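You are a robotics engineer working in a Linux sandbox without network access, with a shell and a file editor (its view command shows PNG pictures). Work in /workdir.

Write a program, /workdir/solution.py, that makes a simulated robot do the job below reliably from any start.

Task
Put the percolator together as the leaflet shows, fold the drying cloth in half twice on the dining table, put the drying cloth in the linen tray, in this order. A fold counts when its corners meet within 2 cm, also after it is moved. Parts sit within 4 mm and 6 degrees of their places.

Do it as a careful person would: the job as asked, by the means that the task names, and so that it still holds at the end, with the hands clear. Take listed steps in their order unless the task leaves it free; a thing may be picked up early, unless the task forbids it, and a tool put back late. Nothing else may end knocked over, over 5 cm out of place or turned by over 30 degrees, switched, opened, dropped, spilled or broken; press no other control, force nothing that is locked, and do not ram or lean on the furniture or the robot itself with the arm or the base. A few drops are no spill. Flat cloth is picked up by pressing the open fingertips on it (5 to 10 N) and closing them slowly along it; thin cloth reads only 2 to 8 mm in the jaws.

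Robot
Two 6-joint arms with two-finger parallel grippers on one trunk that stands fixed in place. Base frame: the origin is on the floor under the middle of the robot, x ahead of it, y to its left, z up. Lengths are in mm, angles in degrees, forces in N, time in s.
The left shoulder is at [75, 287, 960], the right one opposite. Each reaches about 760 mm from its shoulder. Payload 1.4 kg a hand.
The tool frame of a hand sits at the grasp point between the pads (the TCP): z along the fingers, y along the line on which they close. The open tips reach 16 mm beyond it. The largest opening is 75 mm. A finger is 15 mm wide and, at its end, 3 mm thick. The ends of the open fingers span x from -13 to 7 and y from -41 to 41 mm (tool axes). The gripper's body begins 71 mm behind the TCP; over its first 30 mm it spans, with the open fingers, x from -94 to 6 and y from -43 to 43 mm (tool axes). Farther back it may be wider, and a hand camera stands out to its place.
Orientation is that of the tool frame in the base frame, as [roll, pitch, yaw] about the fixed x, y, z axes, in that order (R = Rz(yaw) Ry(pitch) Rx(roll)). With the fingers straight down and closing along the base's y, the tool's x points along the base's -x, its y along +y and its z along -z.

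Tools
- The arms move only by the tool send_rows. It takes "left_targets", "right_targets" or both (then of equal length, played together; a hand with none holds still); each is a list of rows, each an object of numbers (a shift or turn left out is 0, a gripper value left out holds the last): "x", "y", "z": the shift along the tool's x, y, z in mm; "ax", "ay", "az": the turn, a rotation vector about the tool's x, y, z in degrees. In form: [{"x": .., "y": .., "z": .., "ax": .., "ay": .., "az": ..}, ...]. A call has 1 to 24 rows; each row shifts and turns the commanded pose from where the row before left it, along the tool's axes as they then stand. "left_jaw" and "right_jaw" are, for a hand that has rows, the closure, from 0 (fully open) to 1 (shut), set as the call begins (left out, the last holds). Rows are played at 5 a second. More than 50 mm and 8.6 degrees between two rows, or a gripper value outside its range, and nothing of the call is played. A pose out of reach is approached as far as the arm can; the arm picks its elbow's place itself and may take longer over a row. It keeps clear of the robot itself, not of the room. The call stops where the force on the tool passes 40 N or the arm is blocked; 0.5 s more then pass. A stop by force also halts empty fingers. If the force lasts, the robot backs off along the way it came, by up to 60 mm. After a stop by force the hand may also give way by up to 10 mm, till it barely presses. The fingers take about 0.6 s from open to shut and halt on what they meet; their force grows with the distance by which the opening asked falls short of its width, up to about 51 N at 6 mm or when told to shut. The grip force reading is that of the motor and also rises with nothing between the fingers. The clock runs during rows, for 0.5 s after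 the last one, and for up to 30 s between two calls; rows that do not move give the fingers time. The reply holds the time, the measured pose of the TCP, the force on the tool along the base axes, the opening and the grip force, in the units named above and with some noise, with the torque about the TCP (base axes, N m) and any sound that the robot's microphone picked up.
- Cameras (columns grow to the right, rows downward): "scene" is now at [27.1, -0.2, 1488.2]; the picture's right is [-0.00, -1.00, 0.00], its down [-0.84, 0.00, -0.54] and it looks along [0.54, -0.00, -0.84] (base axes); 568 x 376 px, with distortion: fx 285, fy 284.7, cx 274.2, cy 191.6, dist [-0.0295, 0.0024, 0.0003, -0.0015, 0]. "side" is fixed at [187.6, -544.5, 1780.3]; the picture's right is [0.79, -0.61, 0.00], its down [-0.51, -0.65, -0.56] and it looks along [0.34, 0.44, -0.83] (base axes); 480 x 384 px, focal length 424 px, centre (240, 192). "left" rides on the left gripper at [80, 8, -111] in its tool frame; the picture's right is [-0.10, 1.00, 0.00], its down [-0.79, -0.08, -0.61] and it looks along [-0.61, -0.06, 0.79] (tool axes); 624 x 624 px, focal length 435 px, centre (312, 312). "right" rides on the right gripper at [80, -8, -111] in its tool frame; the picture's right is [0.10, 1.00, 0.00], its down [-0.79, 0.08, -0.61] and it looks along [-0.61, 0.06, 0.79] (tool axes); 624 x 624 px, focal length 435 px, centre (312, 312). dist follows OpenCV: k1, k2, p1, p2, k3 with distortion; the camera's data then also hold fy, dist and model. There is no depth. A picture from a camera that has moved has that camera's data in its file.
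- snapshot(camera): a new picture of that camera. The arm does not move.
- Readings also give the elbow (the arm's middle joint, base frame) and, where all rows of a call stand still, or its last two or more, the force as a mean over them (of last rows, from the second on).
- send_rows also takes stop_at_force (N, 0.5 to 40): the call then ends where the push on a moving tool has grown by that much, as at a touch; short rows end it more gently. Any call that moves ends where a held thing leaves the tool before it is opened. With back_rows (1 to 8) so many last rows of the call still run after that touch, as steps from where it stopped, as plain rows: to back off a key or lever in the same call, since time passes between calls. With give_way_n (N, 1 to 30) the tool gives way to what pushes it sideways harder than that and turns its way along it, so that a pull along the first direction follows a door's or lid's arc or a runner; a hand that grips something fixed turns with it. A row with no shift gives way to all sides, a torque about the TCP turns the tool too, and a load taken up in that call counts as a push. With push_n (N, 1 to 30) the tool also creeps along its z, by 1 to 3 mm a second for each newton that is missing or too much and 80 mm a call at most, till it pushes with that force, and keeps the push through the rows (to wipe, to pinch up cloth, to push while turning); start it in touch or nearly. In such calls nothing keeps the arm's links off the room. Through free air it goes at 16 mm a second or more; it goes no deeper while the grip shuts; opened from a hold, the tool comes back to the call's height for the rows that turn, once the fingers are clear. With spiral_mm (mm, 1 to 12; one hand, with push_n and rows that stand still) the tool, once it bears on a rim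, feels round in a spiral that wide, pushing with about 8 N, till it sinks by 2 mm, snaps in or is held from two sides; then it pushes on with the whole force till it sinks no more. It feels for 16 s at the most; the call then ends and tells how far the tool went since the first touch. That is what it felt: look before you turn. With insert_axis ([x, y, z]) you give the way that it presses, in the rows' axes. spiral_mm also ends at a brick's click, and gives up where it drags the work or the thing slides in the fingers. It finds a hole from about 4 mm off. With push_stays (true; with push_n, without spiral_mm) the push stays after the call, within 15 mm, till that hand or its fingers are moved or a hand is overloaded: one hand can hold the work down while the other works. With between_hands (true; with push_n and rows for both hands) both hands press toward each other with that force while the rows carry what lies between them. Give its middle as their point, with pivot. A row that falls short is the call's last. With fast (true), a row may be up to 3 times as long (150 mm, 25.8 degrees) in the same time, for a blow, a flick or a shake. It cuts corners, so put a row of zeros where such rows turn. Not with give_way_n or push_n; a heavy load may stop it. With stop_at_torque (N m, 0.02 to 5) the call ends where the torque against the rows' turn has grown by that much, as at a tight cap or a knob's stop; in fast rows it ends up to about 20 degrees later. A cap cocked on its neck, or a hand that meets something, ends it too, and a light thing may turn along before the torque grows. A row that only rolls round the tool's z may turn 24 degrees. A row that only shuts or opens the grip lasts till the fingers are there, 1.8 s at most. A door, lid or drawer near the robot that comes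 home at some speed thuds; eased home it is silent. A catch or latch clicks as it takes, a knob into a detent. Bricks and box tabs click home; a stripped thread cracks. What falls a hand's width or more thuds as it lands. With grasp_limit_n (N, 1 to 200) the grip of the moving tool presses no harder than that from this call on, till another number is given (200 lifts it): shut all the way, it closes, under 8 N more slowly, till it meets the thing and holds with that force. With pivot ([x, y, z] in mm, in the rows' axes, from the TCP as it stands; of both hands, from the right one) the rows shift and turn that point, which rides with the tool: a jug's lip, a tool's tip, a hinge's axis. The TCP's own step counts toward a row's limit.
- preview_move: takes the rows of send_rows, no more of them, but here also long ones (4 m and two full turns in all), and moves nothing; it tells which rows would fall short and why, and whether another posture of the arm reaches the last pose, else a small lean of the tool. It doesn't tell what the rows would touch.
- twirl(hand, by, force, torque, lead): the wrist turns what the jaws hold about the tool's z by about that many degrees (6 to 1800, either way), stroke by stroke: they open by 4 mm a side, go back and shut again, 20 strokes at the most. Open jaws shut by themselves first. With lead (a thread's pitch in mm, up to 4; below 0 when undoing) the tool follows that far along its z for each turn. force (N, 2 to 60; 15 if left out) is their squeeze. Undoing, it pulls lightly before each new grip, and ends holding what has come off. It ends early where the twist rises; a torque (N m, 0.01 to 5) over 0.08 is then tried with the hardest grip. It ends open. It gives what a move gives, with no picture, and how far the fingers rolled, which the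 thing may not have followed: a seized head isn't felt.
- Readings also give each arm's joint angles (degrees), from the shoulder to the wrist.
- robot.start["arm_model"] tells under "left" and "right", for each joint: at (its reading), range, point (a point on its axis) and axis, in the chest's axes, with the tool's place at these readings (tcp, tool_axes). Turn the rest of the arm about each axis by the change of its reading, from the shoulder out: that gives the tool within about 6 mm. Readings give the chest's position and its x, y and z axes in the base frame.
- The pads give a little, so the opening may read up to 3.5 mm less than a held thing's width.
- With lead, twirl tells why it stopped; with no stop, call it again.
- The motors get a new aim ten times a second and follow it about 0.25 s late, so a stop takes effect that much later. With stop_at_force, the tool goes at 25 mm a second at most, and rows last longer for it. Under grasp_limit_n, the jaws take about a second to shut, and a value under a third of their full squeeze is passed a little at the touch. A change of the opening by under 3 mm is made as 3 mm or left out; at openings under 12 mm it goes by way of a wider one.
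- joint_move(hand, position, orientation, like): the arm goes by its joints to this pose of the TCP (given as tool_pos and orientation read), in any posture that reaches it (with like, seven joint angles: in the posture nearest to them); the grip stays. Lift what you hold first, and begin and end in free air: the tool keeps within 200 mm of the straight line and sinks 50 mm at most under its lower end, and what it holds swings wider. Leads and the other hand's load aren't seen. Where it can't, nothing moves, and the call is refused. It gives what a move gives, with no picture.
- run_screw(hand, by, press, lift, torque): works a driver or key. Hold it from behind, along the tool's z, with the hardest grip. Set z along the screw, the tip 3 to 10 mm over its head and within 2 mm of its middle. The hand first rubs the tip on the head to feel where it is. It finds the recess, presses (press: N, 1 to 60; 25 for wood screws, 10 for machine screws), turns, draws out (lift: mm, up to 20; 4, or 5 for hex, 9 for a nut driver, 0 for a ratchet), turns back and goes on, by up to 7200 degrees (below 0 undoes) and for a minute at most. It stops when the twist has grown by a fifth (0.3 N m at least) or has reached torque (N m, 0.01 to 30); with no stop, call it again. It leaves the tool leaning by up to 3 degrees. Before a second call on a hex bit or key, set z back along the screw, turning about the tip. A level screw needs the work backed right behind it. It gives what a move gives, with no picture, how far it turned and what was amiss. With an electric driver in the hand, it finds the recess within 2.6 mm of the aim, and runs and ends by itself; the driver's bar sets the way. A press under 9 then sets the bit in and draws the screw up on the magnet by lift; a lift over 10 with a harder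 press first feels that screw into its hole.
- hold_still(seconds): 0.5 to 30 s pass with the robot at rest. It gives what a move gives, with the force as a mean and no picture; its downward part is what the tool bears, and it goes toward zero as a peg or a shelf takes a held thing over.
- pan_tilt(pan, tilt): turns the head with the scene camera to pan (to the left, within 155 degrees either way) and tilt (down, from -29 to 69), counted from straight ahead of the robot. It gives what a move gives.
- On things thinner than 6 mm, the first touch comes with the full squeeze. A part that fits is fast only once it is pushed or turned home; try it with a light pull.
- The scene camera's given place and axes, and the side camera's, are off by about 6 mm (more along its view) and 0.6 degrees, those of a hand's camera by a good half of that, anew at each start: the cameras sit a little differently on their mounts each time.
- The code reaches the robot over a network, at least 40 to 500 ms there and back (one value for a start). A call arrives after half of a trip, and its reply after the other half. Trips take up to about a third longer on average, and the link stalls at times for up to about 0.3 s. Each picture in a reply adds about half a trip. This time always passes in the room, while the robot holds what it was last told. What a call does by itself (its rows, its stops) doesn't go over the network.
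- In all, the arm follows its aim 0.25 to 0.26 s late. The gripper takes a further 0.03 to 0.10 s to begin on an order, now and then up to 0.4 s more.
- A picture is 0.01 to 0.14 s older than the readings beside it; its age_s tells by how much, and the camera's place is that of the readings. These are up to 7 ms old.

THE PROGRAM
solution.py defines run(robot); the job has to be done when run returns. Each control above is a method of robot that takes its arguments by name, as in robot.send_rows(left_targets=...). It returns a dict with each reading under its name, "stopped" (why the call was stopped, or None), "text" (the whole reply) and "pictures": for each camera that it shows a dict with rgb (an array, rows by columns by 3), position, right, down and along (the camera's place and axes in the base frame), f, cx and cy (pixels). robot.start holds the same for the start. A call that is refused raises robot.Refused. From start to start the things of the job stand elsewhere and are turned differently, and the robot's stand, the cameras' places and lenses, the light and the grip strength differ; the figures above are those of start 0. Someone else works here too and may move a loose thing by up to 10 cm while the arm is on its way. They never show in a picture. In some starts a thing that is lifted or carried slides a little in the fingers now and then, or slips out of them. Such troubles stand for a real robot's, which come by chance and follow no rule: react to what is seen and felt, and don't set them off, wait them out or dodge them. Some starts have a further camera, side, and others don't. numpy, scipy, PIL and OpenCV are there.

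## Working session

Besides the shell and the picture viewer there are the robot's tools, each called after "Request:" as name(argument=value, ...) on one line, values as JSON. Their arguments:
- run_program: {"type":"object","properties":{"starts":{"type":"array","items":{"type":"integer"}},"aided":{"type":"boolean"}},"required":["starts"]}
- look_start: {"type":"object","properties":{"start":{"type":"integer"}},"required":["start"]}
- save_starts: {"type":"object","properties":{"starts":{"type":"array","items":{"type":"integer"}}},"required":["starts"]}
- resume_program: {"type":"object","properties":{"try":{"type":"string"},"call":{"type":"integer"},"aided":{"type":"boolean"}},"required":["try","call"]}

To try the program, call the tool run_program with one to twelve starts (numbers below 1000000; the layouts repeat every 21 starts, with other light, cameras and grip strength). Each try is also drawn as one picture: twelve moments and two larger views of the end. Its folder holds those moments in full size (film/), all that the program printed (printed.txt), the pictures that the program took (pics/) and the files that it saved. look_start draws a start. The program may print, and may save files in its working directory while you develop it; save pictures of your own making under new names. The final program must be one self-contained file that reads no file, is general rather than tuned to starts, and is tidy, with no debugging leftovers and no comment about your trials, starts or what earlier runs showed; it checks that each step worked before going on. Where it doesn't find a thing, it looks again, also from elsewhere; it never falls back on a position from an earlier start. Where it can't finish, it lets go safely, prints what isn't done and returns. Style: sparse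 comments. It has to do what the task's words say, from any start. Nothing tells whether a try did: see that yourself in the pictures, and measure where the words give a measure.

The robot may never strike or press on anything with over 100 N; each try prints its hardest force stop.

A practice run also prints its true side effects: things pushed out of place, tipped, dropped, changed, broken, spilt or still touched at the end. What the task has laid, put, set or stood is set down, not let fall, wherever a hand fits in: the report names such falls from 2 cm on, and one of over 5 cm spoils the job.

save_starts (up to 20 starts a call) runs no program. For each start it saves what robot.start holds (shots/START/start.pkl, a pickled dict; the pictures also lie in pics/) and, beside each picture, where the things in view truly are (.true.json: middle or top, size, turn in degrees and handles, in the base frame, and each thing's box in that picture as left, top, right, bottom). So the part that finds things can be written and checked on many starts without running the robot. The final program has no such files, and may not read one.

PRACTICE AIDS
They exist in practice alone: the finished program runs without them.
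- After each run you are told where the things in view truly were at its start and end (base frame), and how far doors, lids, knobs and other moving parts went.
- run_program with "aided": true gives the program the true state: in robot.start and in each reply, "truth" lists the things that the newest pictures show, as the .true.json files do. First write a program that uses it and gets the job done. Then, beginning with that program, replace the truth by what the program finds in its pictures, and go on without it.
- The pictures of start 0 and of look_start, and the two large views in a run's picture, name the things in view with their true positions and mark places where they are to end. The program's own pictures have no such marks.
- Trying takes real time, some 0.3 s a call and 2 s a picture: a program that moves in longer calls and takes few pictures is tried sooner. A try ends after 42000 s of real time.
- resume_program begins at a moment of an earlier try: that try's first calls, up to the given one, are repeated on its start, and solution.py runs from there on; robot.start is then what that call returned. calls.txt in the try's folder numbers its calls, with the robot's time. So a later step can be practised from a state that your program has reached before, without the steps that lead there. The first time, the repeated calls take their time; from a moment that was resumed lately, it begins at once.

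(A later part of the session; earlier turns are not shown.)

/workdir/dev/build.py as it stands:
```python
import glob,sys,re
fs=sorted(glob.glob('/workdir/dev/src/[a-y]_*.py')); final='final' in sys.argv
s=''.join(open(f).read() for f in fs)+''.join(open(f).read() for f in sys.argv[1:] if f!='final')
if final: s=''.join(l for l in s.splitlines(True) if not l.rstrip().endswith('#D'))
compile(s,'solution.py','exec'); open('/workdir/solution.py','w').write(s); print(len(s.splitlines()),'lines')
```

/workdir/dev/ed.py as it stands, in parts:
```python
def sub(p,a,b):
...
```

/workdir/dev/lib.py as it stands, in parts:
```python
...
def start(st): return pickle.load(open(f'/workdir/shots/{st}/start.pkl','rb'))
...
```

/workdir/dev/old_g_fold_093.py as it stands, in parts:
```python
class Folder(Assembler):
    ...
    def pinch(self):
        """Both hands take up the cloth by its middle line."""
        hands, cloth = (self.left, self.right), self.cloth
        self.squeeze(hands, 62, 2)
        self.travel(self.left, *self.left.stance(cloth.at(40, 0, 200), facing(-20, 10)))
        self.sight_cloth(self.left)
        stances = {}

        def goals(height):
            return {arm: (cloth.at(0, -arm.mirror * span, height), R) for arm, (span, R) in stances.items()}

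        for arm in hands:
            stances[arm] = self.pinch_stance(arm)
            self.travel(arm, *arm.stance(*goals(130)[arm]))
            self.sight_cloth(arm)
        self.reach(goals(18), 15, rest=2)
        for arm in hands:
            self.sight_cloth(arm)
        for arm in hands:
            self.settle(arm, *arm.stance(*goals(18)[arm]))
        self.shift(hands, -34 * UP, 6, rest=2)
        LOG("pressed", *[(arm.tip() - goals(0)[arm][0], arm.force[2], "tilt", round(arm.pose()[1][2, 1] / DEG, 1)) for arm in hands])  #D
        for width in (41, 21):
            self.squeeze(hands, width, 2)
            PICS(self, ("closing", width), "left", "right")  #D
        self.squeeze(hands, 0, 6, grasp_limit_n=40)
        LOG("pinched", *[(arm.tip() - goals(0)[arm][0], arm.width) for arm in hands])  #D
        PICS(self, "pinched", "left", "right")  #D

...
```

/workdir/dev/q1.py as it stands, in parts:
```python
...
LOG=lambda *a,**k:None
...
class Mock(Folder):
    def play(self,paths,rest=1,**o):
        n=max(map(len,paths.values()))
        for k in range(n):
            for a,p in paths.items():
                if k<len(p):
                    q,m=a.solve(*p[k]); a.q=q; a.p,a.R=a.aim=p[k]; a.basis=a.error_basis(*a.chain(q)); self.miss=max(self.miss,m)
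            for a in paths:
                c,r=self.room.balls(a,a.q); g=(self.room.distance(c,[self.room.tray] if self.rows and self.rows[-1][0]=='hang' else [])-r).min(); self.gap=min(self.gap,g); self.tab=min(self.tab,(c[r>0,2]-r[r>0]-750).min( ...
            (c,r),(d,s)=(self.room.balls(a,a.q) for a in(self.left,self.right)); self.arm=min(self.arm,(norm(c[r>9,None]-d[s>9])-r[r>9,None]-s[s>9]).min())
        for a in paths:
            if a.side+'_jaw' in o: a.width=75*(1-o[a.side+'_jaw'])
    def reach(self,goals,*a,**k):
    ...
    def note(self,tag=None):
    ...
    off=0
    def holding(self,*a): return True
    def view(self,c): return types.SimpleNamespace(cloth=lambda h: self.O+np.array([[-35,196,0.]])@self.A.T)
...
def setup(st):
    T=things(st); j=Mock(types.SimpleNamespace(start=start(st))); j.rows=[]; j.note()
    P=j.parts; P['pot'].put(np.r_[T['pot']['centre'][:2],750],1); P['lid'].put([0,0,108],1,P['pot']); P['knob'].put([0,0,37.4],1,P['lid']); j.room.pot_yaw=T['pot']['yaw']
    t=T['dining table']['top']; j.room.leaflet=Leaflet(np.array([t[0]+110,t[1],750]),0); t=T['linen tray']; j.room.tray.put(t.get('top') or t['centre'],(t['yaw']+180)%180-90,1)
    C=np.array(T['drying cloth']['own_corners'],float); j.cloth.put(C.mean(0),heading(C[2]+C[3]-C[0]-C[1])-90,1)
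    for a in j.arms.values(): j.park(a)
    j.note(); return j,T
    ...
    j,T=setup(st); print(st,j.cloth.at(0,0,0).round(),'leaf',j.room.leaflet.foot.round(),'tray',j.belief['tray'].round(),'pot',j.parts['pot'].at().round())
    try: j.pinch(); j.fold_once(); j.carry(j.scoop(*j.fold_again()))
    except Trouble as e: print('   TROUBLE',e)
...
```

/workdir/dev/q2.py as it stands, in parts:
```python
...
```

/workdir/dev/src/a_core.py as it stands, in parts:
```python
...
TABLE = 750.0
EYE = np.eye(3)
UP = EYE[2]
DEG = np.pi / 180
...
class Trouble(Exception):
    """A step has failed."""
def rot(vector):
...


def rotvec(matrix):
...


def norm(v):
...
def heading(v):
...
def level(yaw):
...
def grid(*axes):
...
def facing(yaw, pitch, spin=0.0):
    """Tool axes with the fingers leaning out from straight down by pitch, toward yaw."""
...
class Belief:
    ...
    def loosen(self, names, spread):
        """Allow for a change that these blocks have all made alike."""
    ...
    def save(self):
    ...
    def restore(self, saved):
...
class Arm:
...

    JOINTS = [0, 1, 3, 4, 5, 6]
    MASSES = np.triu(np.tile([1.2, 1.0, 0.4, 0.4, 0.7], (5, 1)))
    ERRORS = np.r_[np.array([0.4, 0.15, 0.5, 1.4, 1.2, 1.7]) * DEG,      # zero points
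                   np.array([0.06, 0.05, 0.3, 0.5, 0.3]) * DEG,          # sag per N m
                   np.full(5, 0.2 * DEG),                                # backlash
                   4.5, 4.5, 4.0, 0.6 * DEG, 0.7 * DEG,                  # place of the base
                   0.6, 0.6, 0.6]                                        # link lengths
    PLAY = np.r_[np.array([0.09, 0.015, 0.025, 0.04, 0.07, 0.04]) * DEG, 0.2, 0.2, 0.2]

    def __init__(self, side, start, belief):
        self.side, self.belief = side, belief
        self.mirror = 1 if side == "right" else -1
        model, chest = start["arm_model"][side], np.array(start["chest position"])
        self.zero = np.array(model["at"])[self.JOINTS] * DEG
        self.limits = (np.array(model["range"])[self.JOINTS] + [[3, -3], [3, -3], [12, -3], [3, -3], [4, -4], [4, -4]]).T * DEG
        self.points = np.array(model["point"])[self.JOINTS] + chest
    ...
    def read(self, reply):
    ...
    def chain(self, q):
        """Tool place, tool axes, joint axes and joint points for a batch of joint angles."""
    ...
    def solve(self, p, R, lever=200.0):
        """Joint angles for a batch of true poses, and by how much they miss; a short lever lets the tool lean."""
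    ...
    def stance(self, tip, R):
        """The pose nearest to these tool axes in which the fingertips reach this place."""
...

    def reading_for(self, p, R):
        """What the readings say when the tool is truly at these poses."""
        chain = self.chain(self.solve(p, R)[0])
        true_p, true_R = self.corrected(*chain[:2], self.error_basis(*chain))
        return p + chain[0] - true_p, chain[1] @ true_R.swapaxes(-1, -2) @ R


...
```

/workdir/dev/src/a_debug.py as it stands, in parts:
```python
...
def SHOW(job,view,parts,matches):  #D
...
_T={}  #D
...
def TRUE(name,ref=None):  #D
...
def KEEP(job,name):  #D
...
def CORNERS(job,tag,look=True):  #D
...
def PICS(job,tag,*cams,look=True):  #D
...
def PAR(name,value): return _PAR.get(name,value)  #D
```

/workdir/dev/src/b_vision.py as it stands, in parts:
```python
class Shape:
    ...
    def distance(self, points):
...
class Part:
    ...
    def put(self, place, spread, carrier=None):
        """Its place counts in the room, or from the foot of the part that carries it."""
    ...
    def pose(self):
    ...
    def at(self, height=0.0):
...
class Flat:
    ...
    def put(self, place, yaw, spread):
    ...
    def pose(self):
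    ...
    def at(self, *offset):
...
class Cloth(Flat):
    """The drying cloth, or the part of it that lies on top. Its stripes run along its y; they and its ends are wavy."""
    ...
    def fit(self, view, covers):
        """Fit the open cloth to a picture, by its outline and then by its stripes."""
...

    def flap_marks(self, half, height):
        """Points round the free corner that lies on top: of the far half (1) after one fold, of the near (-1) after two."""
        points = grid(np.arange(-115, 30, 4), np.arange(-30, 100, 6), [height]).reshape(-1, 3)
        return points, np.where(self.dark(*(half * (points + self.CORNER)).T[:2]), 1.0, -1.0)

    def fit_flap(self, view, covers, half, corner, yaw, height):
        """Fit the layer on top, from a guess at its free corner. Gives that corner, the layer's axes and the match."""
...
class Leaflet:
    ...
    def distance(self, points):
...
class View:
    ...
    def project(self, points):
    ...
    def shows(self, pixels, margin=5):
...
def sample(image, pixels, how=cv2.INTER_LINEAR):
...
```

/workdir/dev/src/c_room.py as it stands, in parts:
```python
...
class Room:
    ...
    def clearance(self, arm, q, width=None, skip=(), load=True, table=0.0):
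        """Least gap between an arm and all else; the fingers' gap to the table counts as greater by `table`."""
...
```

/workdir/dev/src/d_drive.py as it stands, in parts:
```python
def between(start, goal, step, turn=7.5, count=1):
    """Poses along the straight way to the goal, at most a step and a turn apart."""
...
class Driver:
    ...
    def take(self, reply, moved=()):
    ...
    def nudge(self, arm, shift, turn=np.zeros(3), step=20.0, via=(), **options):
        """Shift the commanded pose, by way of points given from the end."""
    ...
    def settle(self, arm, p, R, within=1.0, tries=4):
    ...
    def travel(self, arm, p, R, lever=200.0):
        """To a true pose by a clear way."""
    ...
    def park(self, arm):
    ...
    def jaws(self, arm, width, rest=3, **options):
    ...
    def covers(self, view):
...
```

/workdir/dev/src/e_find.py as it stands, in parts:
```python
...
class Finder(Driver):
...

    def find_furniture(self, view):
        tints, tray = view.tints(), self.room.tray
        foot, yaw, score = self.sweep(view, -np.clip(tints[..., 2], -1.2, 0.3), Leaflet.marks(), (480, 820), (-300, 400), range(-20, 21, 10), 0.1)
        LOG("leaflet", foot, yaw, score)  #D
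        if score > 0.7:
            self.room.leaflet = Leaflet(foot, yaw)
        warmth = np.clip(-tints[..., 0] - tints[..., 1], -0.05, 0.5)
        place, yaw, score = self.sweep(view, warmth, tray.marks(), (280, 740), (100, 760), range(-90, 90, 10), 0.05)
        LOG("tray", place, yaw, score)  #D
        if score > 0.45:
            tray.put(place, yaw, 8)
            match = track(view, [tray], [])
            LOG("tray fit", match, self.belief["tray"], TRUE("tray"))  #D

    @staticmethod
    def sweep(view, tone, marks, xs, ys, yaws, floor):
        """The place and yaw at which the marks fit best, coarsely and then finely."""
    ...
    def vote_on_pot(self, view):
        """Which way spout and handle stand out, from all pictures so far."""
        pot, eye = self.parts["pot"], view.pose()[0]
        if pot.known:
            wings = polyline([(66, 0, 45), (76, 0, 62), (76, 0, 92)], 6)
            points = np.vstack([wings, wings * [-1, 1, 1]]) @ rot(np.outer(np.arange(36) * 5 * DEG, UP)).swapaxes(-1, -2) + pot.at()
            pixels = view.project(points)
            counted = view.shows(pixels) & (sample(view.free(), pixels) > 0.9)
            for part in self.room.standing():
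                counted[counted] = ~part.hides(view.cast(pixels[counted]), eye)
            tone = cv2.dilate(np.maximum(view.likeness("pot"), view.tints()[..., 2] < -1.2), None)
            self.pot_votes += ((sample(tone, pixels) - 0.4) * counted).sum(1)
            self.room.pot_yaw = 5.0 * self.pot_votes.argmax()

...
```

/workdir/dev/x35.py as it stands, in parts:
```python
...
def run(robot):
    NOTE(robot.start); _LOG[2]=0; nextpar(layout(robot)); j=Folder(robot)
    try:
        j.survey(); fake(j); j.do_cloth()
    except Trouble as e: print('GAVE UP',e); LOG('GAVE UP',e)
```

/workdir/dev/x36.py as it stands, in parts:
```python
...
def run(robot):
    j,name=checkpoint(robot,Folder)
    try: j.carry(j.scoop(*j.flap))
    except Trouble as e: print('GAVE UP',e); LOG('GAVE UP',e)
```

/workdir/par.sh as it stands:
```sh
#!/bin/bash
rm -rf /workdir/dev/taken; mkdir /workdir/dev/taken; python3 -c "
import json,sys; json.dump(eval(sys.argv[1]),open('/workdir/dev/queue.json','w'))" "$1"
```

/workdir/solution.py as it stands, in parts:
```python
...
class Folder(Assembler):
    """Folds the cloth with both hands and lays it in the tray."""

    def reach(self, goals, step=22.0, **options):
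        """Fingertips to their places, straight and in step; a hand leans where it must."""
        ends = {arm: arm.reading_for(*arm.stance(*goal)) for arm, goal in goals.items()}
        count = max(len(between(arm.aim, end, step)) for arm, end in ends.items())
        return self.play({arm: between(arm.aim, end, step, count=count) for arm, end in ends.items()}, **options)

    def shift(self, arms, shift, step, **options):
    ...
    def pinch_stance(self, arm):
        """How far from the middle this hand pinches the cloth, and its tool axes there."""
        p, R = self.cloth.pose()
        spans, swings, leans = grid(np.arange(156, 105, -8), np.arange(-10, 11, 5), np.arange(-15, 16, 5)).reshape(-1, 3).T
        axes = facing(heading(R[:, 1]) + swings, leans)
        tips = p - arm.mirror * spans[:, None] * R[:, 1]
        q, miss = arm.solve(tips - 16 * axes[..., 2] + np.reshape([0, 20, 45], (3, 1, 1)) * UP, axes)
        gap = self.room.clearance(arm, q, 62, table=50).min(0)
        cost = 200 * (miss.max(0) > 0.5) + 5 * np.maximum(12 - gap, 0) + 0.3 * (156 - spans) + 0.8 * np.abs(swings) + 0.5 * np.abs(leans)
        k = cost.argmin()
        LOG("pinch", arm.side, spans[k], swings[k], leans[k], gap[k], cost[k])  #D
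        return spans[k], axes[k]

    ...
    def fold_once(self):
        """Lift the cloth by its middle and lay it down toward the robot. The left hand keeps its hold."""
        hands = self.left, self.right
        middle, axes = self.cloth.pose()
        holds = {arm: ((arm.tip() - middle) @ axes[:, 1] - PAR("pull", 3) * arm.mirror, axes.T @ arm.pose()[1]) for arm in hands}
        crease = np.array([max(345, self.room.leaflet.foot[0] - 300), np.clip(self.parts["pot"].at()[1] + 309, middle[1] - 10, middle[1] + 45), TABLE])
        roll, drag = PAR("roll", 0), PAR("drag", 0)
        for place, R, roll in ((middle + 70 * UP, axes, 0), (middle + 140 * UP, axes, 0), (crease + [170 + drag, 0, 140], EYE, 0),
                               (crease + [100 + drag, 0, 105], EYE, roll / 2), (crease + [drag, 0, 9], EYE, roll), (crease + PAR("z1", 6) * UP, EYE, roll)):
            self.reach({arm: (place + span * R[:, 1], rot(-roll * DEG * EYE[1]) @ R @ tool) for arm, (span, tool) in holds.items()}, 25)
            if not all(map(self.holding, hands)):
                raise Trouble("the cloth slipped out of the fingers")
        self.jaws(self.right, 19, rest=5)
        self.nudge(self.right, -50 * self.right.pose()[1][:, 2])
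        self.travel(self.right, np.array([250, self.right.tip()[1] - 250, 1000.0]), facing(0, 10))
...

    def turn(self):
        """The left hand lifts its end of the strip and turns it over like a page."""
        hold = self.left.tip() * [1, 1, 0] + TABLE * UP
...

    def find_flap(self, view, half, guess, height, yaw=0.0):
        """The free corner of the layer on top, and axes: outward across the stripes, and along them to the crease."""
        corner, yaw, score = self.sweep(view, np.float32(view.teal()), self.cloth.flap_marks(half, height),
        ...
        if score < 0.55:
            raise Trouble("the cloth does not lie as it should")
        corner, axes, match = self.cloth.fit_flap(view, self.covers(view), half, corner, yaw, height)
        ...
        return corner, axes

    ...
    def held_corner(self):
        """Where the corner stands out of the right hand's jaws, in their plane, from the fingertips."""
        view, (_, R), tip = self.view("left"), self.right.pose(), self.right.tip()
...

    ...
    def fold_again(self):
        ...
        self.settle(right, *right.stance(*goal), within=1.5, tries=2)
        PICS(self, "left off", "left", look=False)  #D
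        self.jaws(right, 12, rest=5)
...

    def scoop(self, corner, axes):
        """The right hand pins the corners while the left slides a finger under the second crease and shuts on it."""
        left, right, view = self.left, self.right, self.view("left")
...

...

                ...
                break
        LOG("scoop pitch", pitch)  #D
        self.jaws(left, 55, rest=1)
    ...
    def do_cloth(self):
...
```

```bash
cd /workdir && cp dev/src/g_fold.py dev/g_fold_095.bak
cd dev && python3 - <<'EOF'
from ed import *
sub('a_core.py','''    PLAY = np.r_''','''    SOFTNESS = np.array([0.7, 0.72, 0.75, 4.8, 4.3, 4.5]) * DEG           # give per N m
    PLAY = np.r_''')
sub('a_core.py','''    def reading_for(self, p, R):''','''    def lead(self, force):
        """The shift and turn of the command that make the fingertips press with this force where they are."""
        p, R, axes, points = self.chain(self.q)
        led_p, led_R = self.chain(self.q + self.SOFTNESS * (np.cross(axes, self.tip() - points) @ force) / 1000)[:2]
        return led_p - p, rot(rotvec(led_R @ R.T))

    def reading_for(self, p, R):''')
sub('a_core.py','rot(rotvec(led_R @ R.T))','led_R @ R.T')
EOF
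cat > src/g_fold.py <<'EOF'


class Folder(Assembler):
    """Folds the cloth with both hands and lays it in the tray."""

    def reach(self, goals, step=22.0, **options):
        """Fingertips to their places, straight and in step; a hand leans where it must."""
        ends = {arm: arm.reading_for(*arm.stance(*goal)) for arm, goal in goals.items()}
        count = max(len(between(arm.aim, end, step)) for arm, end in ends.items())
        return self.play({arm: between(arm.aim, end, step, count=count) for arm, end in ends.items()}, **options)

    def press(self, arms, drop, force):
        """Lower the fingertips by drop and press them down, without tilting the hands."""
        paths = {}
        for arm in arms:
            (shift, turn), touch = arm.lead(-force * UP), (arm.aim[0] - drop * UP, arm.aim[1])
            paths[arm] = between(arm.aim, touch, 7) + between(touch, (touch[0] + shift, turn @ touch[1]), 20, count=3)
        self.play(paths, rest=2)

    def squeeze(self, arms, width, rest, **options):
        closures = {arm.side + "_jaw": float(1 - width / 75) for arm in arms}
        return self.play({arm: [] for arm in arms}, rest, **closures, **options)

    def outlooks(self):
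        """Pictures of the whole table, from more and more places."""
        for arm in self.arms.values():
            self.park(arm)
        yield self.view("scene")
        if "side" in self.robot.start["pictures"]:
            yield self.view("side")
        for pan, tilt in ((25, 55), (-10, 50), (5, 60)):
            self.take(self.robot.pan_tilt(pan=pan, tilt=tilt))
            self.belief.loosen(["scene"], [1, 1, 1] + [0.2 * DEG] * 3)
            yield self.view("scene")

    def find_cloth(self):
        tray_seen = cloth_seen = False
        for view in self.outlooks():
            tray_seen = tray_seen or self.find_furniture(view)
            points = view.cloth()
            points = points[(np.abs(points - [450, 50, TABLE]) < [320, 480, 10]).all(1)]
            if len(points) > 1500 and not cloth_seen:
                points = points[norm(points - np.median(points, 0)) < 290]
                middle, size, yaw = cv2.minAreaRect(np.float32(points[:, :2]))
                self.cloth.put(middle, (yaw + 90 * (size[0] > size[1]) + 90) % 180 - 90, 8)
                match = self.cloth.fit(view, self.covers(view))
                cloth_seen = (np.abs(np.sort(size) - 2 * Cloth.HALF) < 45).all()
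                LOG("cloth", len(points), middle, size, match, self.belief["cloth"])  #D
            if tray_seen and cloth_seen:
                return
        raise Trouble("the tray was not found" if cloth_seen else "the cloth was not found lying flat")

    def sight_cloth(self, arm):
        """Look at the cloth, which must still be where it was."""
        view = self.view(arm.side)
        match = self.cloth.fit(view, self.covers(view))
        strays = self.cloth.strays(view)
        LOG("  cloth", arm.side, match, strays, self.belief["cloth"][:2], self.belief["cloth"][2] / DEG)  #D
        SHOW(self, view, [self.cloth], {"cloth": match})  #D
        if match < 0.4 or strays > 0.02:
            raise Trouble("the cloth is not where it was")

    def pinch_stance(self, arm):
        """How far from the middle this hand pinches the cloth, and its tool axes there."""
        p, R = self.cloth.pose()
        spans, swings, leans = grid(np.arange(156, 105, -8), np.arange(-10, 11, 5), np.arange(-15, 16, 5)).reshape(-1, 3).T
        axes = facing(heading(R[:, 1]) + swings, leans)
        tips = p - arm.mirror * spans[:, None] * R[:, 1]
        q, miss = arm.solve(tips - 16 * axes[..., 2] + np.reshape([0, 20, 45], (3, 1, 1)) * UP, axes)
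        gap = self.room.clearance(arm, q, 62, table=50).min(0)
        cost = 200 * (miss.max(0) > 0.5) + 5 * np.maximum(12 - gap, 0) + 0.3 * (156 - spans) + 0.8 * np.abs(swings) + 0.5 * np.abs(leans)
        k = cost.argmin()
        LOG("pinch", arm.side, spans[k], swings[k], leans[k], gap[k], cost[k])  #D
        return spans[k], axes[k]

    def require_hold(self, *arms, least=1.2):
        if not all(least < arm.width < 2.7 * least for arm in arms):
            raise Trouble("the fingers do not hold the cloth")

    def pinch(self):
        """Both hands take up the cloth by its middle line."""
        hands, cloth, stances = (self.left, self.right), self.cloth, {}

        def goals(height):
            return {arm: (cloth.at(PAR("px", (0, 0))[arm.mirror > 0], -arm.mirror * span, height), R) for arm, (span, R) in stances.items()}

        self.squeeze(hands, PAR("w", 62), 2)
        self.travel(self.left, *self.left.stance(cloth.at(40, 0, 200), facing(-20, 10)))
        self.sight_cloth(self.left)
        for arm in hands:
            stances[arm] = self.pinch_stance(arm)
            self.travel(arm, *arm.stance(*goals(130)[arm]))
            self.sight_cloth(arm)
        self.reach(goals(18), 15, rest=2)
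        for arm in hands:
            self.sight_cloth(arm)
        for arm in hands:
            self.settle(arm, *arm.stance(*goals(18)[arm]))
        self.press(hands, 18, PAR("F", 11))
        LOG("pressed", *[(arm.tip() - goals(0)[arm][0], arm.force, "tilt", round(arm.pose()[1][2, 1] / DEG, 1)) for arm in hands])  #D
        for share in (2 / 3, 1 / 3):
            self.squeeze(hands, share * PAR("w", 62), 2)
            LOG(" closing", *[(arm.tip() - goals(0)[arm][0], arm.force, "tilt", round(arm.pose()[1][2, 1] / DEG, 1)) for arm in hands])  #D
        self.squeeze(hands, 0, 6, grasp_limit_n=40)
        LOG("pinched", *[(arm.tip() - goals(0)[arm][0], arm.width) for arm in hands])  #D
        PICS(self, "pinched", "left", "right", look=False)  #D
        self.require_hold(*hands)

    def fold_once(self):
        """Lift the cloth by its middle and lay it down toward the robot. The left hand keeps its hold."""
        hands = self.left, self.right
        middle, axes = self.cloth.pose()
        holds = {arm: ((arm.tip() - middle) @ axes[:, 1] - PAR("pull", 3) * arm.mirror, axes.T @ arm.pose()[1]) for arm in hands}
        crease = np.array([max(345, self.room.leaflet.foot[0] - 300), np.clip(self.parts["pot"].at()[1] + 309, middle[1] - 10, middle[1] + 45), TABLE])
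        for place, R in ((middle + 35 * UP, axes), (middle + 140 * UP, axes), (crease + [170, 0, 140], EYE),
                         (crease + [100, 0, 105], EYE), (crease + 9 * UP, EYE), (crease + 6 * UP, EYE)):
            self.reach({arm: (place + span * R[:, 1], R @ tool) for arm, (span, tool) in holds.items()}, 25)
            self.require_hold(*hands)
        self.jaws(self.right, 19, rest=5)
        self.nudge(self.right, -50 * self.right.pose()[1][:, 2])
        self.travel(self.right, np.array([250, self.right.tip()[1] - 250, 1000.0]), facing(0, 10))
        PICS(self, "strip", "left", look=False)  #D

    def turn(self):
        """The left hand lifts its end of the strip and turns it over like a page."""
        hold = self.left.tip() * [1, 1, 0] + TABLE * UP
        for shift, yaw, pitch in (([10, 0, 100], 80, 0), ([40, 0, 175], 20, 0), ([70, -20, 180], -50, 0),
                                  ([85, -40, 175], -100, 0), ([85, -40, 183], -100, 20)):
            self.reach({self.left: (hold + shift, facing(yaw, pitch))}, 25)
            self.require_hold(self.left)

    def find_flap(self, view, half, guess, height, yaw=0.0):
        """The free corner of the layer on top, and axes: outward across the stripes, and along them to the crease."""
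        corner, yaw, score = self.sweep(view, np.float32(view.teal()), self.cloth.flap_marks(half, height),
                                        guess[0] + np.array([-60, 60]), guess[1] + np.array([-60, 60]), yaw + np.arange(-20, 21, 10), 0.1)
        LOG("flap", corner, yaw, score)  #D
        if score < 0.55:
            raise Trouble("the cloth does not lie as it should")
        corner, axes, match = self.cloth.fit_flap(view, self.covers(view), half, corner, yaw, height)
        SHOW(self, view, [self.cloth], {"cloth": match})  #D
        return corner, axes

    def held_corner(self):
        """Where the corner stands out of the right hand's jaws, in their plane, from the fingertips."""
        view, (_, R), tip = self.view("left"), self.right.pose(), self.right.tip()
        offsets = grid(np.arange(-20, 70, 0.5), [0], np.arange(-60, 30, 0.5))[:, 0]
        pixels = view.project(tip + offsets @ R.T)
        teal = np.uint8((sample(np.float32(view.teal()), pixels) > 0.5) & view.shows(pixels, 0))
        points = offsets[cv2.morphologyEx(teal, cv2.MORPH_OPEN, np.ones((3, 3))) > 0]
        return points[(points @ [0.7, 0, -0.7]).argmax()] if len(points) > 200 else np.zeros(3)

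    def lay(self, corner, axes, held, steps):
        """Both hands carry their end of the strip over the other end; gives the right hand's last goal."""
        yaw = heading(axes[:, 1])
        for l_place, pitch, roll, r_place, tip, turn in steps:
            R = rot(axes @ [-tip, turn, 0] * DEG) @ facing(yaw - 22, 90, -90)
            goal = corner + axes @ r_place - R @ held * [1, 1, 0], R
            self.reach({self.left: (corner + axes @ l_place, rot(-roll * DEG * axes[:, 1]) @ facing(yaw - 180, pitch)), self.right: goal}, 20)
        return goal

    def take_corners(self, corner, axes):
        """The right hand clamps the two corners that hang from the left, and shows them to the left hand's camera."""
        left, right, R = self.left, self.right, facing(80, 63)
        hang, place = (left.tip(), left.pose()[1]), left.tip() + [0, PAR("cy", -54), -84]
        steps = [([-70, 188, 178], 25, 10, [-15, 155, 100], 15, 55), ([-85, 180, 165], 30, 10, [-22, 150, 105], 35, 0)]
        self.jaws(right, 75)
        self.travel(right, *right.stance(place - 90 * level(80) + 10 * UP, R))
        for _ in range(3):
            self.reach({right: (place, R)}, 10)
            self.settle(right, *right.stance(place, R))
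            self.jaws(right, 30, rest=2)
            self.jaws(right, 0, rest=6, grasp_limit_n=40)
            change = np.array([-10, 0, 15])
            if right.width > 1.2:
                self.lay(corner, axes, np.zeros(3), steps)
                held = self.held_corner()
                CORNERS(self, "held", False); LOG("held", held, right.width, *[(c + self.off - right.tip()) @ right.pose()[1] for c in _T.get("cloth", {}).get("own_corners", [])[2:]])  #D
                if 12 < held[0] < 46 and -48 < held[2] < -5:
                    return held
                change = held - [27, 0, -22] if held[0] > 12 else np.array([-22, 0, 0])
                self.lay(corner, axes, np.zeros(3), steps[:1])
                self.reach({left: hang, right: (place, R)}, 20)
            self.jaws(right, 75)
            place = place + R @ change
            self.reach({right: (place - 70 * level(80), R)}, 15)
        raise Trouble("the hanging corners could not be taken")

    def fold_again(self):
        left, right = self.left, self.right
        self.turn()
        corner, axes = self.find_flap(self.view("scene"), 1, left.tip() + [5, -200, 0], 3)
        CORNERS(self, "turned", False); LOG("lying", corner, heading(axes[:, 1]), "hang", np.mean(_T["cloth"]["own_corners"][2:], 0) + self.off - left.tip() if "cloth" in _T else "")  #D
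        KEEP(self, "turned")  #D
        held, yaw = self.take_corners(corner, axes), heading(axes[:, 1])
        goal = self.lay(corner + axes @ [PAR("ax", -3), PAR("ay", -2), 0], axes, held,
                        [([-107, 165, 135], 28, 35, [0, 122, 112], 35, 10), ([-112, 110, 100], 28, 45, [0, 66, 88], 35, 20),
                         ([-112, 65, 50], 28, 45, [0, 20, 42], 35, 22), ([-112, 45, 22], 28, 45, [0, 0, PAR("rz", 18)], 35, 22)])
        self.require_hold(left, right)
        self.jaws(left, 20, rest=5)
        self.nudge(left, axes @ [-15, 0, 30], step=15)
        self.reach({left: (corner + axes @ [-70, 150, 150], facing(yaw - 180, 0))}, left_jaw=0.0)
        self.settle(right, *right.stance(*goal), within=1.5, tries=2)
        PICS(self, "left off", "left", look=False)  #D
        self.jaws(right, 12, rest=5)
        self.nudge(right, 3 * UP - 36 * level(yaw - 23), step=8)
        self.reach({right: (right.tip() + 20 * UP, right.pose()[1])})
        self.reach({right: (corner + axes @ [-40, -10, 90], facing(60, 50, -45))})
        self.flap = corner, axes

    def measure_pack(self):
        """Check the folded cloth with the left hand's camera; gives the length from its corners to the second crease."""
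        view, (corner, axes) = self.view("left"), self.flap
        self.flap = corner, axes = self.find_flap(view, -1, corner, 7, heading(axes[:, 0]))
        across, along, _ = ((view.cloth(TABLE + 6) - corner) @ axes).T
        band = along[(np.abs(across + 35) < 30) & (np.abs(along - 100) < 160)]
        first, length = np.percentile(band, [0.2, 99.8])
        CORNERS(self, "folded", False); LOG("length", first, length, np.percentile(across[np.abs(along - 20) < 40], [0.2, 99.8]), heading(axes[:, 1]))  #D
        if first < -30 or not 165 < length < 212:
            raise Trouble("the corners of the cloth do not meet")
        return length

    def scoop(self, depth):
        """The right hand pins the corners while the left slides a finger under the second crease and shuts on it."""
        left, right, length = self.left, self.right, self.measure_pack()
        corner, axes = self.flap
        edge, yaw = corner + axes @ [-PAR("b", 35), length, 0], heading(axes[:, 1]) - 180

        def lower_tip(depth, height, pitch=60, width=55):
            R = facing(yaw, pitch, -90)
            return edge + axes @ [0, -depth, height] + width / 2 * R[:, 1] * np.sign(R[2, 1]), R

        for pitch in (60, 55, 50, 45):
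            if self.room.clearance(left, left.solve(*left.stance(*lower_tip(-12, 0, pitch)))[0], 55, table=20) > 4:
                break
        LOG("scoop pitch", pitch)  #D
        self.jaws(left, 55, rest=1)
        self.travel(left, *left.stance(*lower_tip(-12, 50, pitch)))
        pin = corner + axes @ [-PAR("pb", 40), PAR("pa", 40), 24], facing(60, 35)
        self.jaws(right, 0, rest=1)
        self.travel(right, *right.stance(pin[0] + 20 * UP, pin[1]))
        self.reach({right: pin, left: lower_tip(-12, 8, pitch)}, 10)
        self.settle(right, *right.stance(*pin), within=2, tries=2)
        self.press([right], 16, PAR("pin", 6))
        self.reach({left: lower_tip(-12, -5, pitch)}, 4)
        self.reach({left: lower_tip(depth + PAR("back", 0), -5)}, 5)
        if PAR("back", 0): self.reach({left: lower_tip(depth, -5)}, 5)
        PICS(self, "scooped", "left", look=False); LOG("  at", (left.tip() - lower_tip(depth, 0)[0]) @ axes, left.force, (right.tip() - corner) @ axes, right.force)  #D
        for width in (32, 24, 16, 8, 3):
            self.reach({left: lower_tip(depth, PAR("rise", 0.55) * (55 - width) - 5, 60, width)}, 30,
                       left_jaw=1 - width / 75 if width > 3 else 1.0, grasp_limit_n=40)
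        self.jaws(left, 0, rest=4)
        PICS(self, "gripped", "left", look=False)  #D
        self.nudge(right, axes @ [0, -20, 60], step=15)
        self.require_hold(left, least=3.5)
        self.park(right)
        self.reach({left: (left.tip() * [1, 1, 0] + (TABLE + 70) * UP, facing(yaw, 55, -90))})
        PICS(self, "lifted", "scene", look=False)  #D
        self.require_hold(left, least=3.2)

    def in_tray(self, ahead, aside, height, yaw, pitch, spin=-90):
        """A goal for the fingertips that counts from the middle of the tray, ahead along its length."""
        middle, axes = self.room.tray.pose()
        turn = (heading(axes[:, 0]) + 90) % 180 - 90
        return middle + rot(UP * turn * DEG) @ [ahead, aside, height], facing(turn + yaw, pitch, spin)

    def carry(self):
        """Draw the cloth over the rim and round into the tray, its corners trailing."""
        arm = self.left
        self.reach({arm: (self.in_tray(PAR("u2", -15), -110, 100, 0, 0)[0], facing(heading(arm.pose()[1][:, 2]), 50, -90))})
        for goal in PAR("path", ((25, -50, 85, -75, 45), (20, 0, 55, -60, 45), (-10, 38, 45, -35, 45), (-47, 55, 25, -4, 45))):
            PICS(self, ("to", *goal[:2]), "scene", look=False)  #D
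            self.require_hold(arm, least=3.2)
            self.reach({arm: self.in_tray(*goal)})
        self.jaws(arm, 16, rest=5)
        self.nudge(arm, 10 * UP - 45 * arm.pose()[1][:, 2], step=15)
        self.nudge(arm, 60 * UP, step=15)
        self.reach({arm: self.in_tray(-50, 0, 160, 0, 0, 0)}, left_jaw=0.0)
        C = PICS(self, "RESULT", "left", look=False); LOG("in tray", (C.mean(0) + self.off - self.room.tray.pose()[0]) @ self.in_tray(0, 0, 0, 0, 180, 0)[1] if C is not None else "", _T.get("cloth", {}).get("top_z"))  #D

    def release_cloth(self):
        """Bring down what the fingers hold of the cloth, open them and draw them away."""
        hands = list(self.arms.values())
        holding = [arm for arm in hands if 1.2 < arm.width < 10 and arm.tip()[2] > TABLE + 30]
        if holding:
            drop = min(arm.tip()[2] - TABLE - 18 - 30 * (self.room.distance(arm.tip() * [1, 1, 0] + (TABLE + 20) * UP) < 40) for arm in holding)
            self.play({arm: between(arm.aim, (arm.aim[0] - max(drop, 0) * UP, arm.aim[1]), 20) for arm in holding}, stop_at_force=15)
        for arm in hands:
            if arm.tip()[2] < TABLE + 60 or arm in holding:
                self.jaws(arm, 62 if arm.pose()[1][2, 2] < -0.9 else max(arm.width, 16), rest=5)
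                self.nudge(arm, 15 * UP - 50 * arm.pose()[1][:, 2], step=15)
                self.nudge(arm, 40 * UP)

    def fold(self):
        for last in (False, False, False, True):
            self.find_cloth()
            self.off = (self.cloth.at(0, 0, 0) - np.mean(_T["cloth"]["own_corners"], 0)) * [1, 1, 0] if "cloth" in _T else 0; C0 = np.mean(_T["cloth"]["own_corners"], 0) if "cloth" in _T else 0; KEEP(self, "flat")  #D
            try:
                self.pinch()
                self.off = (self.cloth.at(0, 0, 0) - C0) * [1, 1, 0]  #D
                self.fold_once()
                break
            except Trouble as trouble:
                LOG("TROUBLE", trouble)  #D
                if last:
                    raise trouble
                self.release_cloth()
        if PAR("stop", 0) == 1: raise Trouble("stop")  #D
        self.fold_again()
        KEEP(self, "folded")  #D

    def stow(self):
        for depth in (PAR("d", 42), 50, 56):
            try:
                self.scoop(depth)
                break
            except Trouble as trouble:
                LOG("TROUBLE", trouble)  #D
                if depth == 56:
                    raise trouble
                self.release_cloth()
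                corner, axes = self.flap
                self.jaws(self.left, 75)
                self.travel(self.left, *self.left.stance(corner + axes @ [-70, 150, 150], facing(heading(axes[:, 1]) - 180, 0)))
        self.carry()
EOF
python3 - <<'EOF'
from ed import *
sub('b_vision.py','''    def flap_marks(self''','''    def strays(self, view):
        """The share of the dark stripes in a picture that lies beside the open cloth's place."""
        p, R = self.pose()
        beyond = (np.abs((view.cloth() - p) @ R)[:, :2] - self.HALF).max(1)
        return np.sum((beyond > 18) & (beyond < 110)) / (np.sum(beyond < 110) + 500)

    def flap_marks(self''')
sub('e_find.py','''    def find_furniture(self, view):
''','''    def find_furniture(self, view):
        """Find the leaflet and the tray; tells whether the tray was seen."""
''')
sub('e_find.py','''            LOG("tray fit", match, self.belief["tray"], TRUE("tray"))  #D
''','''            LOG("tray fit", match, self.belief["tray"], TRUE("tray"))  #D
        return score > 0.45
''')
sub('/workdir/dev/x35.py','j.do_cloth()','j.fold(); j.stow()')
sub('/workdir/dev/x36.py','j.carry(j.scoop(*j.flap))','j.stow()')
sub('/workdir/dev/q1.py','j.pinch(); j.fold_once(); j.carry(j.scoop(*j.fold_again()))','j.pinch(); j.fold_once(); j.fold_again(); j.stow()')
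sub('/workdir/dev/q1.py','def holding(self,*a): return True','def require_hold(self,*a,**k): pass\n    def measure_pack(self): self.note("folded"); return 188')
sub('/workdir/dev/q1.py',"[self.room.tray] if self.rows and self.rows[-1][0]=='hang' else []","[self.room.tray] if self.rows and 'to' in self.rows[-1][0] else []")
sub('/workdir/dev/q1.py',"a.width=75*(1-o[a.side+'_jaw'])","a.width=max(2,75*(1-o[a.side+'_jaw']))")
EOF
time python3 q1.py 2>&1 | cut -c1-150
```

```text
0 [490.  41. 750.] leaf [681.  30. 750.] tray [539. 421.  -0.] pot [ 544. -252.  750.]
      pinch left 156.0 0.0 0.0 49.32662446772713 0.0
      pinch right 156.0 0.0 0.0 18.12412068245864 0.0
     strip miss 0 gap 12 table 67 arms 115 devL 6 devR 15
     ('to', 20, 0) miss 0 gap 189 table 117 arms 890 devL 12 devR 0
1 [443.  35. 750.] leaf [681.  30. 750.] tray [465. 404.   0.] pot [ 507. -254.  750.]
      pinch left 156.0 0.0 0.0 36.122867461072616 0.0
      pinch right 156.0 0.0 0.0 19.822291132178897 0.0
     strip miss 0 gap 16 table 72 arms 115 devL 6 devR 14
     scooped miss 0 gap 6 table 24 arms 60 devL 0 devR 0
2 [372.  36. 750.] leaf [581.  30. 750.] tray [417. 411.  -0.] pot [ 456. -267.  750.]
      pinch left 156.0 0.0 0.0 46.098630785872125 0.0
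      pinch right 156.0 0.0 0.0 39.064853534480505 0.0
3 [422.  86. 750.] leaf [631.  80. 750.] tray [541. 474.   0.] pot [ 438. -211.  750.]
      pinch left 156.0 0.0 0.0 50.00000000000193 0.0
      pinch right 156.0 0.0 -5.0 18.04434197117118 2.5
     pinched miss 0 gap -1 table 42 arms 83 devL 0 devR 0
     strip miss 0 gap 8 table 63 arms 87 devL 0 devR 14
     ('to', 25, -50) miss 0 gap 67 table 88 arms 752 devL 15 devR 0
     ('to', 20, 0) miss 0 gap 149 table 115 arms 921 devL 14 devR 0
4 [455.  40. 750.] leaf [631.  30. 750.] tray [436. 393.  -0.] pot [ 443. -278.  750.]
      pinch left 156.0 0.0 0.0 28.842636383029774 0.0
      pinch right 156.0 0.0 0.0 19.151236297013817 0.0
     pinched miss 0 gap 5 table 48 arms 110 devL 0 devR 0
     strip miss 0 gap 11 table 70 arms 115 devL 1 devR 8
     scooped miss 0 gap 7 table 24 arms 59 devL 0 devR 0
5 [407.  88. 750.] leaf [631.  80. 750.] tray [425. 466.   0.] pot [ 438. -215.  750.]
      pinch left 156.0 0.0 0.0 44.54034347999517 0.0
      pinch right 156.0 0.0 0.0 20.258204166293808 0.0
     strip miss 0 gap 15 table 72 arms 100 devL 0 devR 12
6 [472.  36. 750.] leaf [681.  30. 750.] tray [556. 380.  -0.] pot [ 487. -236.  750.]
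      pinch left 156.0 0.0 0.0 37.50671787471563 0.0
      pinch right 156.0 0.0 -10.0 12.796722412109375 5.0
     pinched miss 0 gap -12 table 31 arms 76 devL 0 devR 0
     strip miss 0 gap -0 table 54 arms 78 devL 6 devR 20
     scooped miss 0 gap 4 table 24 arms 59 devL 0 devR 0
     ('to', 20, 0) miss 0 gap 152 table 115 arms 864 devL 10 devR 0
7 [422.  36. 750.] leaf [631.  30. 750.] tray [513. 429.   0.] pot [ 507. -241.  750.]
      pinch left 156.0 0.0 0.0 47.10229767731396 0.0
      pinch right 156.0 0.0 0.0 27.566598878450108 0.0
     strip miss 0 gap 21 table 73 arms 111 devL 0 devR 11
     scooped miss 0 gap 8 table 24 arms 59 devL 0 devR 0
     ('to', 25, -50) miss 0 gap 66 table 88 arms 728 devL 9 devR 0
8 [449. -24. 750.] leaf [681. -20. 750.] tray [471. 368.   0.] pot [ 490. -292.  750.]
      pinch left 156.0 0.0 0.0 50.00000000000159 0.0
      pinch right 156.0 0.0 -10.0 18.613439850224367 5.0
     pinched miss 0 gap -2 table 37 arms 81 devL 0 devR 0
     strip miss 0 gap 9 table 59 arms 86 devL 7 devR 14
     scooped miss 0 gap 7 table 24 arms 59 devL 0 devR 0
9 [448.  40. 750.] leaf [631.  30. 750.] tray [528. 390.   0.] pot [ 454. -232.  750.]
      pinch left 156.0 0.0 0.0 24.052478113794223 0.0
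      pinch right 156.0 0.0 -10.0 13.351348876953125 5.0
     pinched miss 0 gap -11 table 35 arms 69 devL 0 devR 0
     strip miss 0 gap 3 table 57 arms 72 devL 1 devR 13
     scooped miss 0 gap -3 table 24 arms 59 devL 0 devR 0
     gripped miss 0 gap 6 table 26 arms 125 devL 0 devR 0
     ('to', 25, -50) miss 0 gap 58 table 88 arms 733 devL 8 devR 0
10 [426. 116. 750.] leaf [631. 130. 750.] tray [520. 511.  -0.] pot [ 439. -165.  750.]
      pinch left 156.0 0.0 0.0 50.00000384418706 0.0
      pinch right 156.0 0.0 -10.0 19.16922184943987 5.0
     pinched miss 0 gap -6 table 29 arms 66 devL 0 devR 0
     strip miss 0 gap 5 table 53 arms 65 devL 0 devR 22
     ('to', 25, -50) miss 0 gap 66 table 89 arms 791 devL 20 devR 0
     ('to', 20, 0) miss 0 gap 160 table 118 arms 932 devL 17 devR 0
     ('to', -10, 38) miss 0 gap 172 table 86 arms 977 devL 12 devR 0
11 [398. -16. 750.] leaf [581. -20. 750.] tray [441. 362.  -0.] pot [ 409. -320.  750.]
      pinch left 156.0 0.0 0.0 47.28099062869077 0.0
      pinch right 148.0 0.0 0.0 14.228212384186257 2.4
     pinched miss 0 gap 0 table 56 arms 104 devL 0 devR 0
     strip miss 0 gap 8 table 76 arms 114 devL 2 devR 4
     folded miss 3 gap 19 table 42 arms 56 devL 0 devR 1
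12 [411. 120. 750.] leaf [631. 130. 750.] tray [474. 523.  -0.] pot [ 463. -155.  750.]
      pinch left 156.0 0.0 0.0 50.000000000002615 0.0
      pinch right 148.0 0.0 -5.0 16.519323189898493 4.9
     pinched miss 0 gap -1 table 38 arms 74 devL 0 devR 0
     strip miss 0 gap 5 table 61 arms 74 devL 0 devR 22
     scooped miss 0 gap 10 table 24 arms 60 devL 0 devR 0
     ('to', 25, -50) miss 0 gap 67 table 89 arms 800 devL 16 devR 0
     ('to', 20, 0) miss 0 gap 178 table 121 arms 940 devL 13 devR 0
     ('to', -10, 38) miss 0 gap 198 table 88 arms 990 devL 9 devR 0
13 [434. -84. 750.] leaf [631. -70. 750.] tray [467. 276.  -0.] pot [ 439. -365.  750.]
      pinch left 156.0 0.0 0.0 43.16557414069716 0.0
      pinch right 156.0 0.0 -10.0 19.47489893619573 5.0
     pinched miss 0 gap -3 table 42 arms 86 devL 0 devR 0
     folded miss 12 gap 23 table 40 arms 56 devL 0 devR 4
     scooped miss 0 gap 5 table 24 arms 58 devL 0 devR 0
14 [408.  -3. 750.] leaf [631. -20. 750.] tray [466. 351.   0.] pot [ 443. -269.  750.]
      pinch left 156.0 0.0 0.0 32.84979508394451 0.0
      pinch right 156.0 0.0 -10.0 19.881114221361493 5.0
     pinched miss 0 gap 0 table 42 arms 72 devL 0 devR 0
     strip miss 0 gap -3 table 62 arms 77 devL 1 devR 10
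     scooped miss 0 gap -2 table 24 arms 59 devL 0 devR 0
15 [454. -60. 750.] leaf [631. -70. 750.] tray [491. 305.  -0.] pot [ 435. -353.  750.]
      pinch left 156.0 0.0 0.0 40.8334450129253 0.0
      pinch right 156.0 0.0 -5.0 17.723943877706873 2.5
     pinched miss 0 gap -5 table 46 arms 103 devL 0 devR 0
     strip miss 0 gap 8 table 67 arms 111 devL 5 devR 3
     folded miss 11 gap 23 table 41 arms 56 devL 0 devR 4
     scooped miss 0 gap 6 table 24 arms 58 devL 0 devR 0
16 [502. -28. 750.] leaf [681. -20. 750.] tray [510. 322.  -0.] pot [ 496. -295.  750.]
      pinch left 156.0 0.0 0.0 36.770972375223614 0.0
      pinch right 156.0 0.0 -10.0 16.18034569748263 5.0
     pinched miss 0 gap -12 table 28 arms 90 devL 0 devR 0
     strip miss 0 gap -5 table 47 arms 89 devL 7 devR 15
     scooped miss 0 gap -2 table 24 arms 59 devL 0 devR 0
17 [485.  45. 750.] leaf [681.  30. 750.] tray [508. 390.  -0.] pot [ 499. -245.  750.]
      pinch left 156.0 0.0 0.0 35.36191637789298 0.0
      pinch right 148.0 0.0 -5.0 17.84241110352213 4.9
     pinched miss 0 gap -2 table 35 arms 88 devL 0 devR 0
     strip miss 0 gap 3 table 59 arms 89 devL 6 devR 18
     scooped miss 0 gap 5 table 24 arms 60 devL 0 devR 0
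18 [450. -10. 750.] leaf [631. -20. 750.] tray [509. 374.   0.] pot [ 437. -325.  750.]
      pinch left 156.0 0.0 0.0 43.969802859122524 0.0
      pinch right 156.0 0.0 0.0 14.610409258324736 0.0
     pinched miss 0 gap 2 table 48 arms 112 devL 0 devR 0
     strip miss 0 gap 7 table 70 arms 120 devL 3 devR 3
     folded miss 7 gap 19 table 42 arms 56 devL 0 devR 2
19 [455. -68. 750.] leaf [681. -70. 750.] tray [527. 277.  -0.] pot [ 526. -344.  750.]
      pinch left 156.0 0.0 -5.0 29.18641815978582 2.5
      pinch right 148.0 0.0 0.0 12.704057077706892 2.4
     pinched miss 0 gap -3 table 45 arms 117 devL 0 devR 0
     strip miss 0 gap 8 table 68 arms 126 devL 8 devR 11
     folded miss 10 gap 45 table 41 arms 56 devL 0 devR 3
     scooped miss 0 gap -0 table 24 arms 59 devL 0 devR 0
20 [472. -14. 750.] leaf [681. -20. 750.] tray [539. 365.   0.] pot [ 496. -326.  750.]
      pinch left 156.0 0.0 0.0 32.523178866730056 0.0
      pinch right 156.0 0.0 0.0 14.95478492284083 0.0
     pinched miss 0 gap 5 table 46 arms 112 devL 0 devR 0
     strip miss 0 gap 7 table 68 arms 120 devL 8 devR 12
     folded miss 10 gap 26 table 41 arms 56 devL 0 devR 3
     scooped miss 0 gap 5 table 24 arms 59 devL 0 devR 0
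     ('to', 25, -50) miss 0 gap 65 table 87 arms 675 devL 13 devR 0
real	1m27.442s
user	1m23.284s
sys	0m0.439s
```

```bash
cd /workdir/dev && cat > q8.py <<'EOF'
from q2 import *
import re
for d in sorted(glob.glob('/workdir/runs/09[45]_*')):
    run=d.split('/')[-1]; out=[]; L=open(d+'/log.txt').read().splitlines()
    for a,b in zip(L,L[1:]):
        if a.startswith('  cloth '):
            j,v=at(run,int(b.split()[0][1:])); m=j.cloth.fit(v,j.covers(v)); s0=j.cloth.strays(v); r=[]
            for dx,dy in ((0,40),(0,-40),(38,0)):
                sv=j.belief.save(); j.belief.mean[j.belief.index['cloth']]+=[dx,dy,0]; mm=j.cloth.fit(v,j.covers(v)); r.append('X' if mm<.4 or j.cloth.strays(v)>.02 else '.'); j.belief.restore(sv)
            out.append(f'{m:.2f}/{s0:.3f}'+''.join(r))
    print(run,*out)
EOF
python3 q8.py
```

```text
094_start0 1.00/0.001X.. 1.00/0.000.XX 0.94/0.000X.X 1.00/0.000.X. 0.97/0.000X.X
095_start11 1.00/0.000X.. 1.00/0.000XXX 0.95/0.000X.X 1.00/0.000XX. 0.97/0.000X.X
095_start13 1.00/0.000X.. 1.00/0.000.XX 0.99/0.000X.X 1.00/0.000.X. 1.00/0.000X.X 1.00/0.000X.. 0.72/0.000.XX 0.56/0.000XXX 0.73/0.000.X. 0.70/0.000XXX
095_start16 1.00/0.000X.. 1.00/0.000XXX 0.86/0.000X.X 1.00/0.000XX. 0.94/0.000X.X 0.97/0.000X.. 0.76/0.000XXX 0.77/0.000X.X 0.73/0.000XX. 0.88/0.000X.X
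095_start32 1.00/0.000X.. 1.00/0.000XXX 1.00/0.000X.X 0.99/0.000XX. 1.00/0.000X.X
095_start34 1.00/0.000X.. 1.00/0.000.XX 1.00/0.000X.X 1.00/0.000.X. 1.00/0.000X..
095_start37 1.00/0.000X.. 1.00/0.000XXX 1.00/0.000X.X 1.00/0.000XX. 1.00/0.001X.X
```

```bash
cd /workdir && python3 dev/build.py dev/x35.py && ./par.sh "{'*':[{}],'10':[dict(back=10)],'13':[dict(back=10)],'16':[dict(back=10)]}"
```

```text
1902 lines
```

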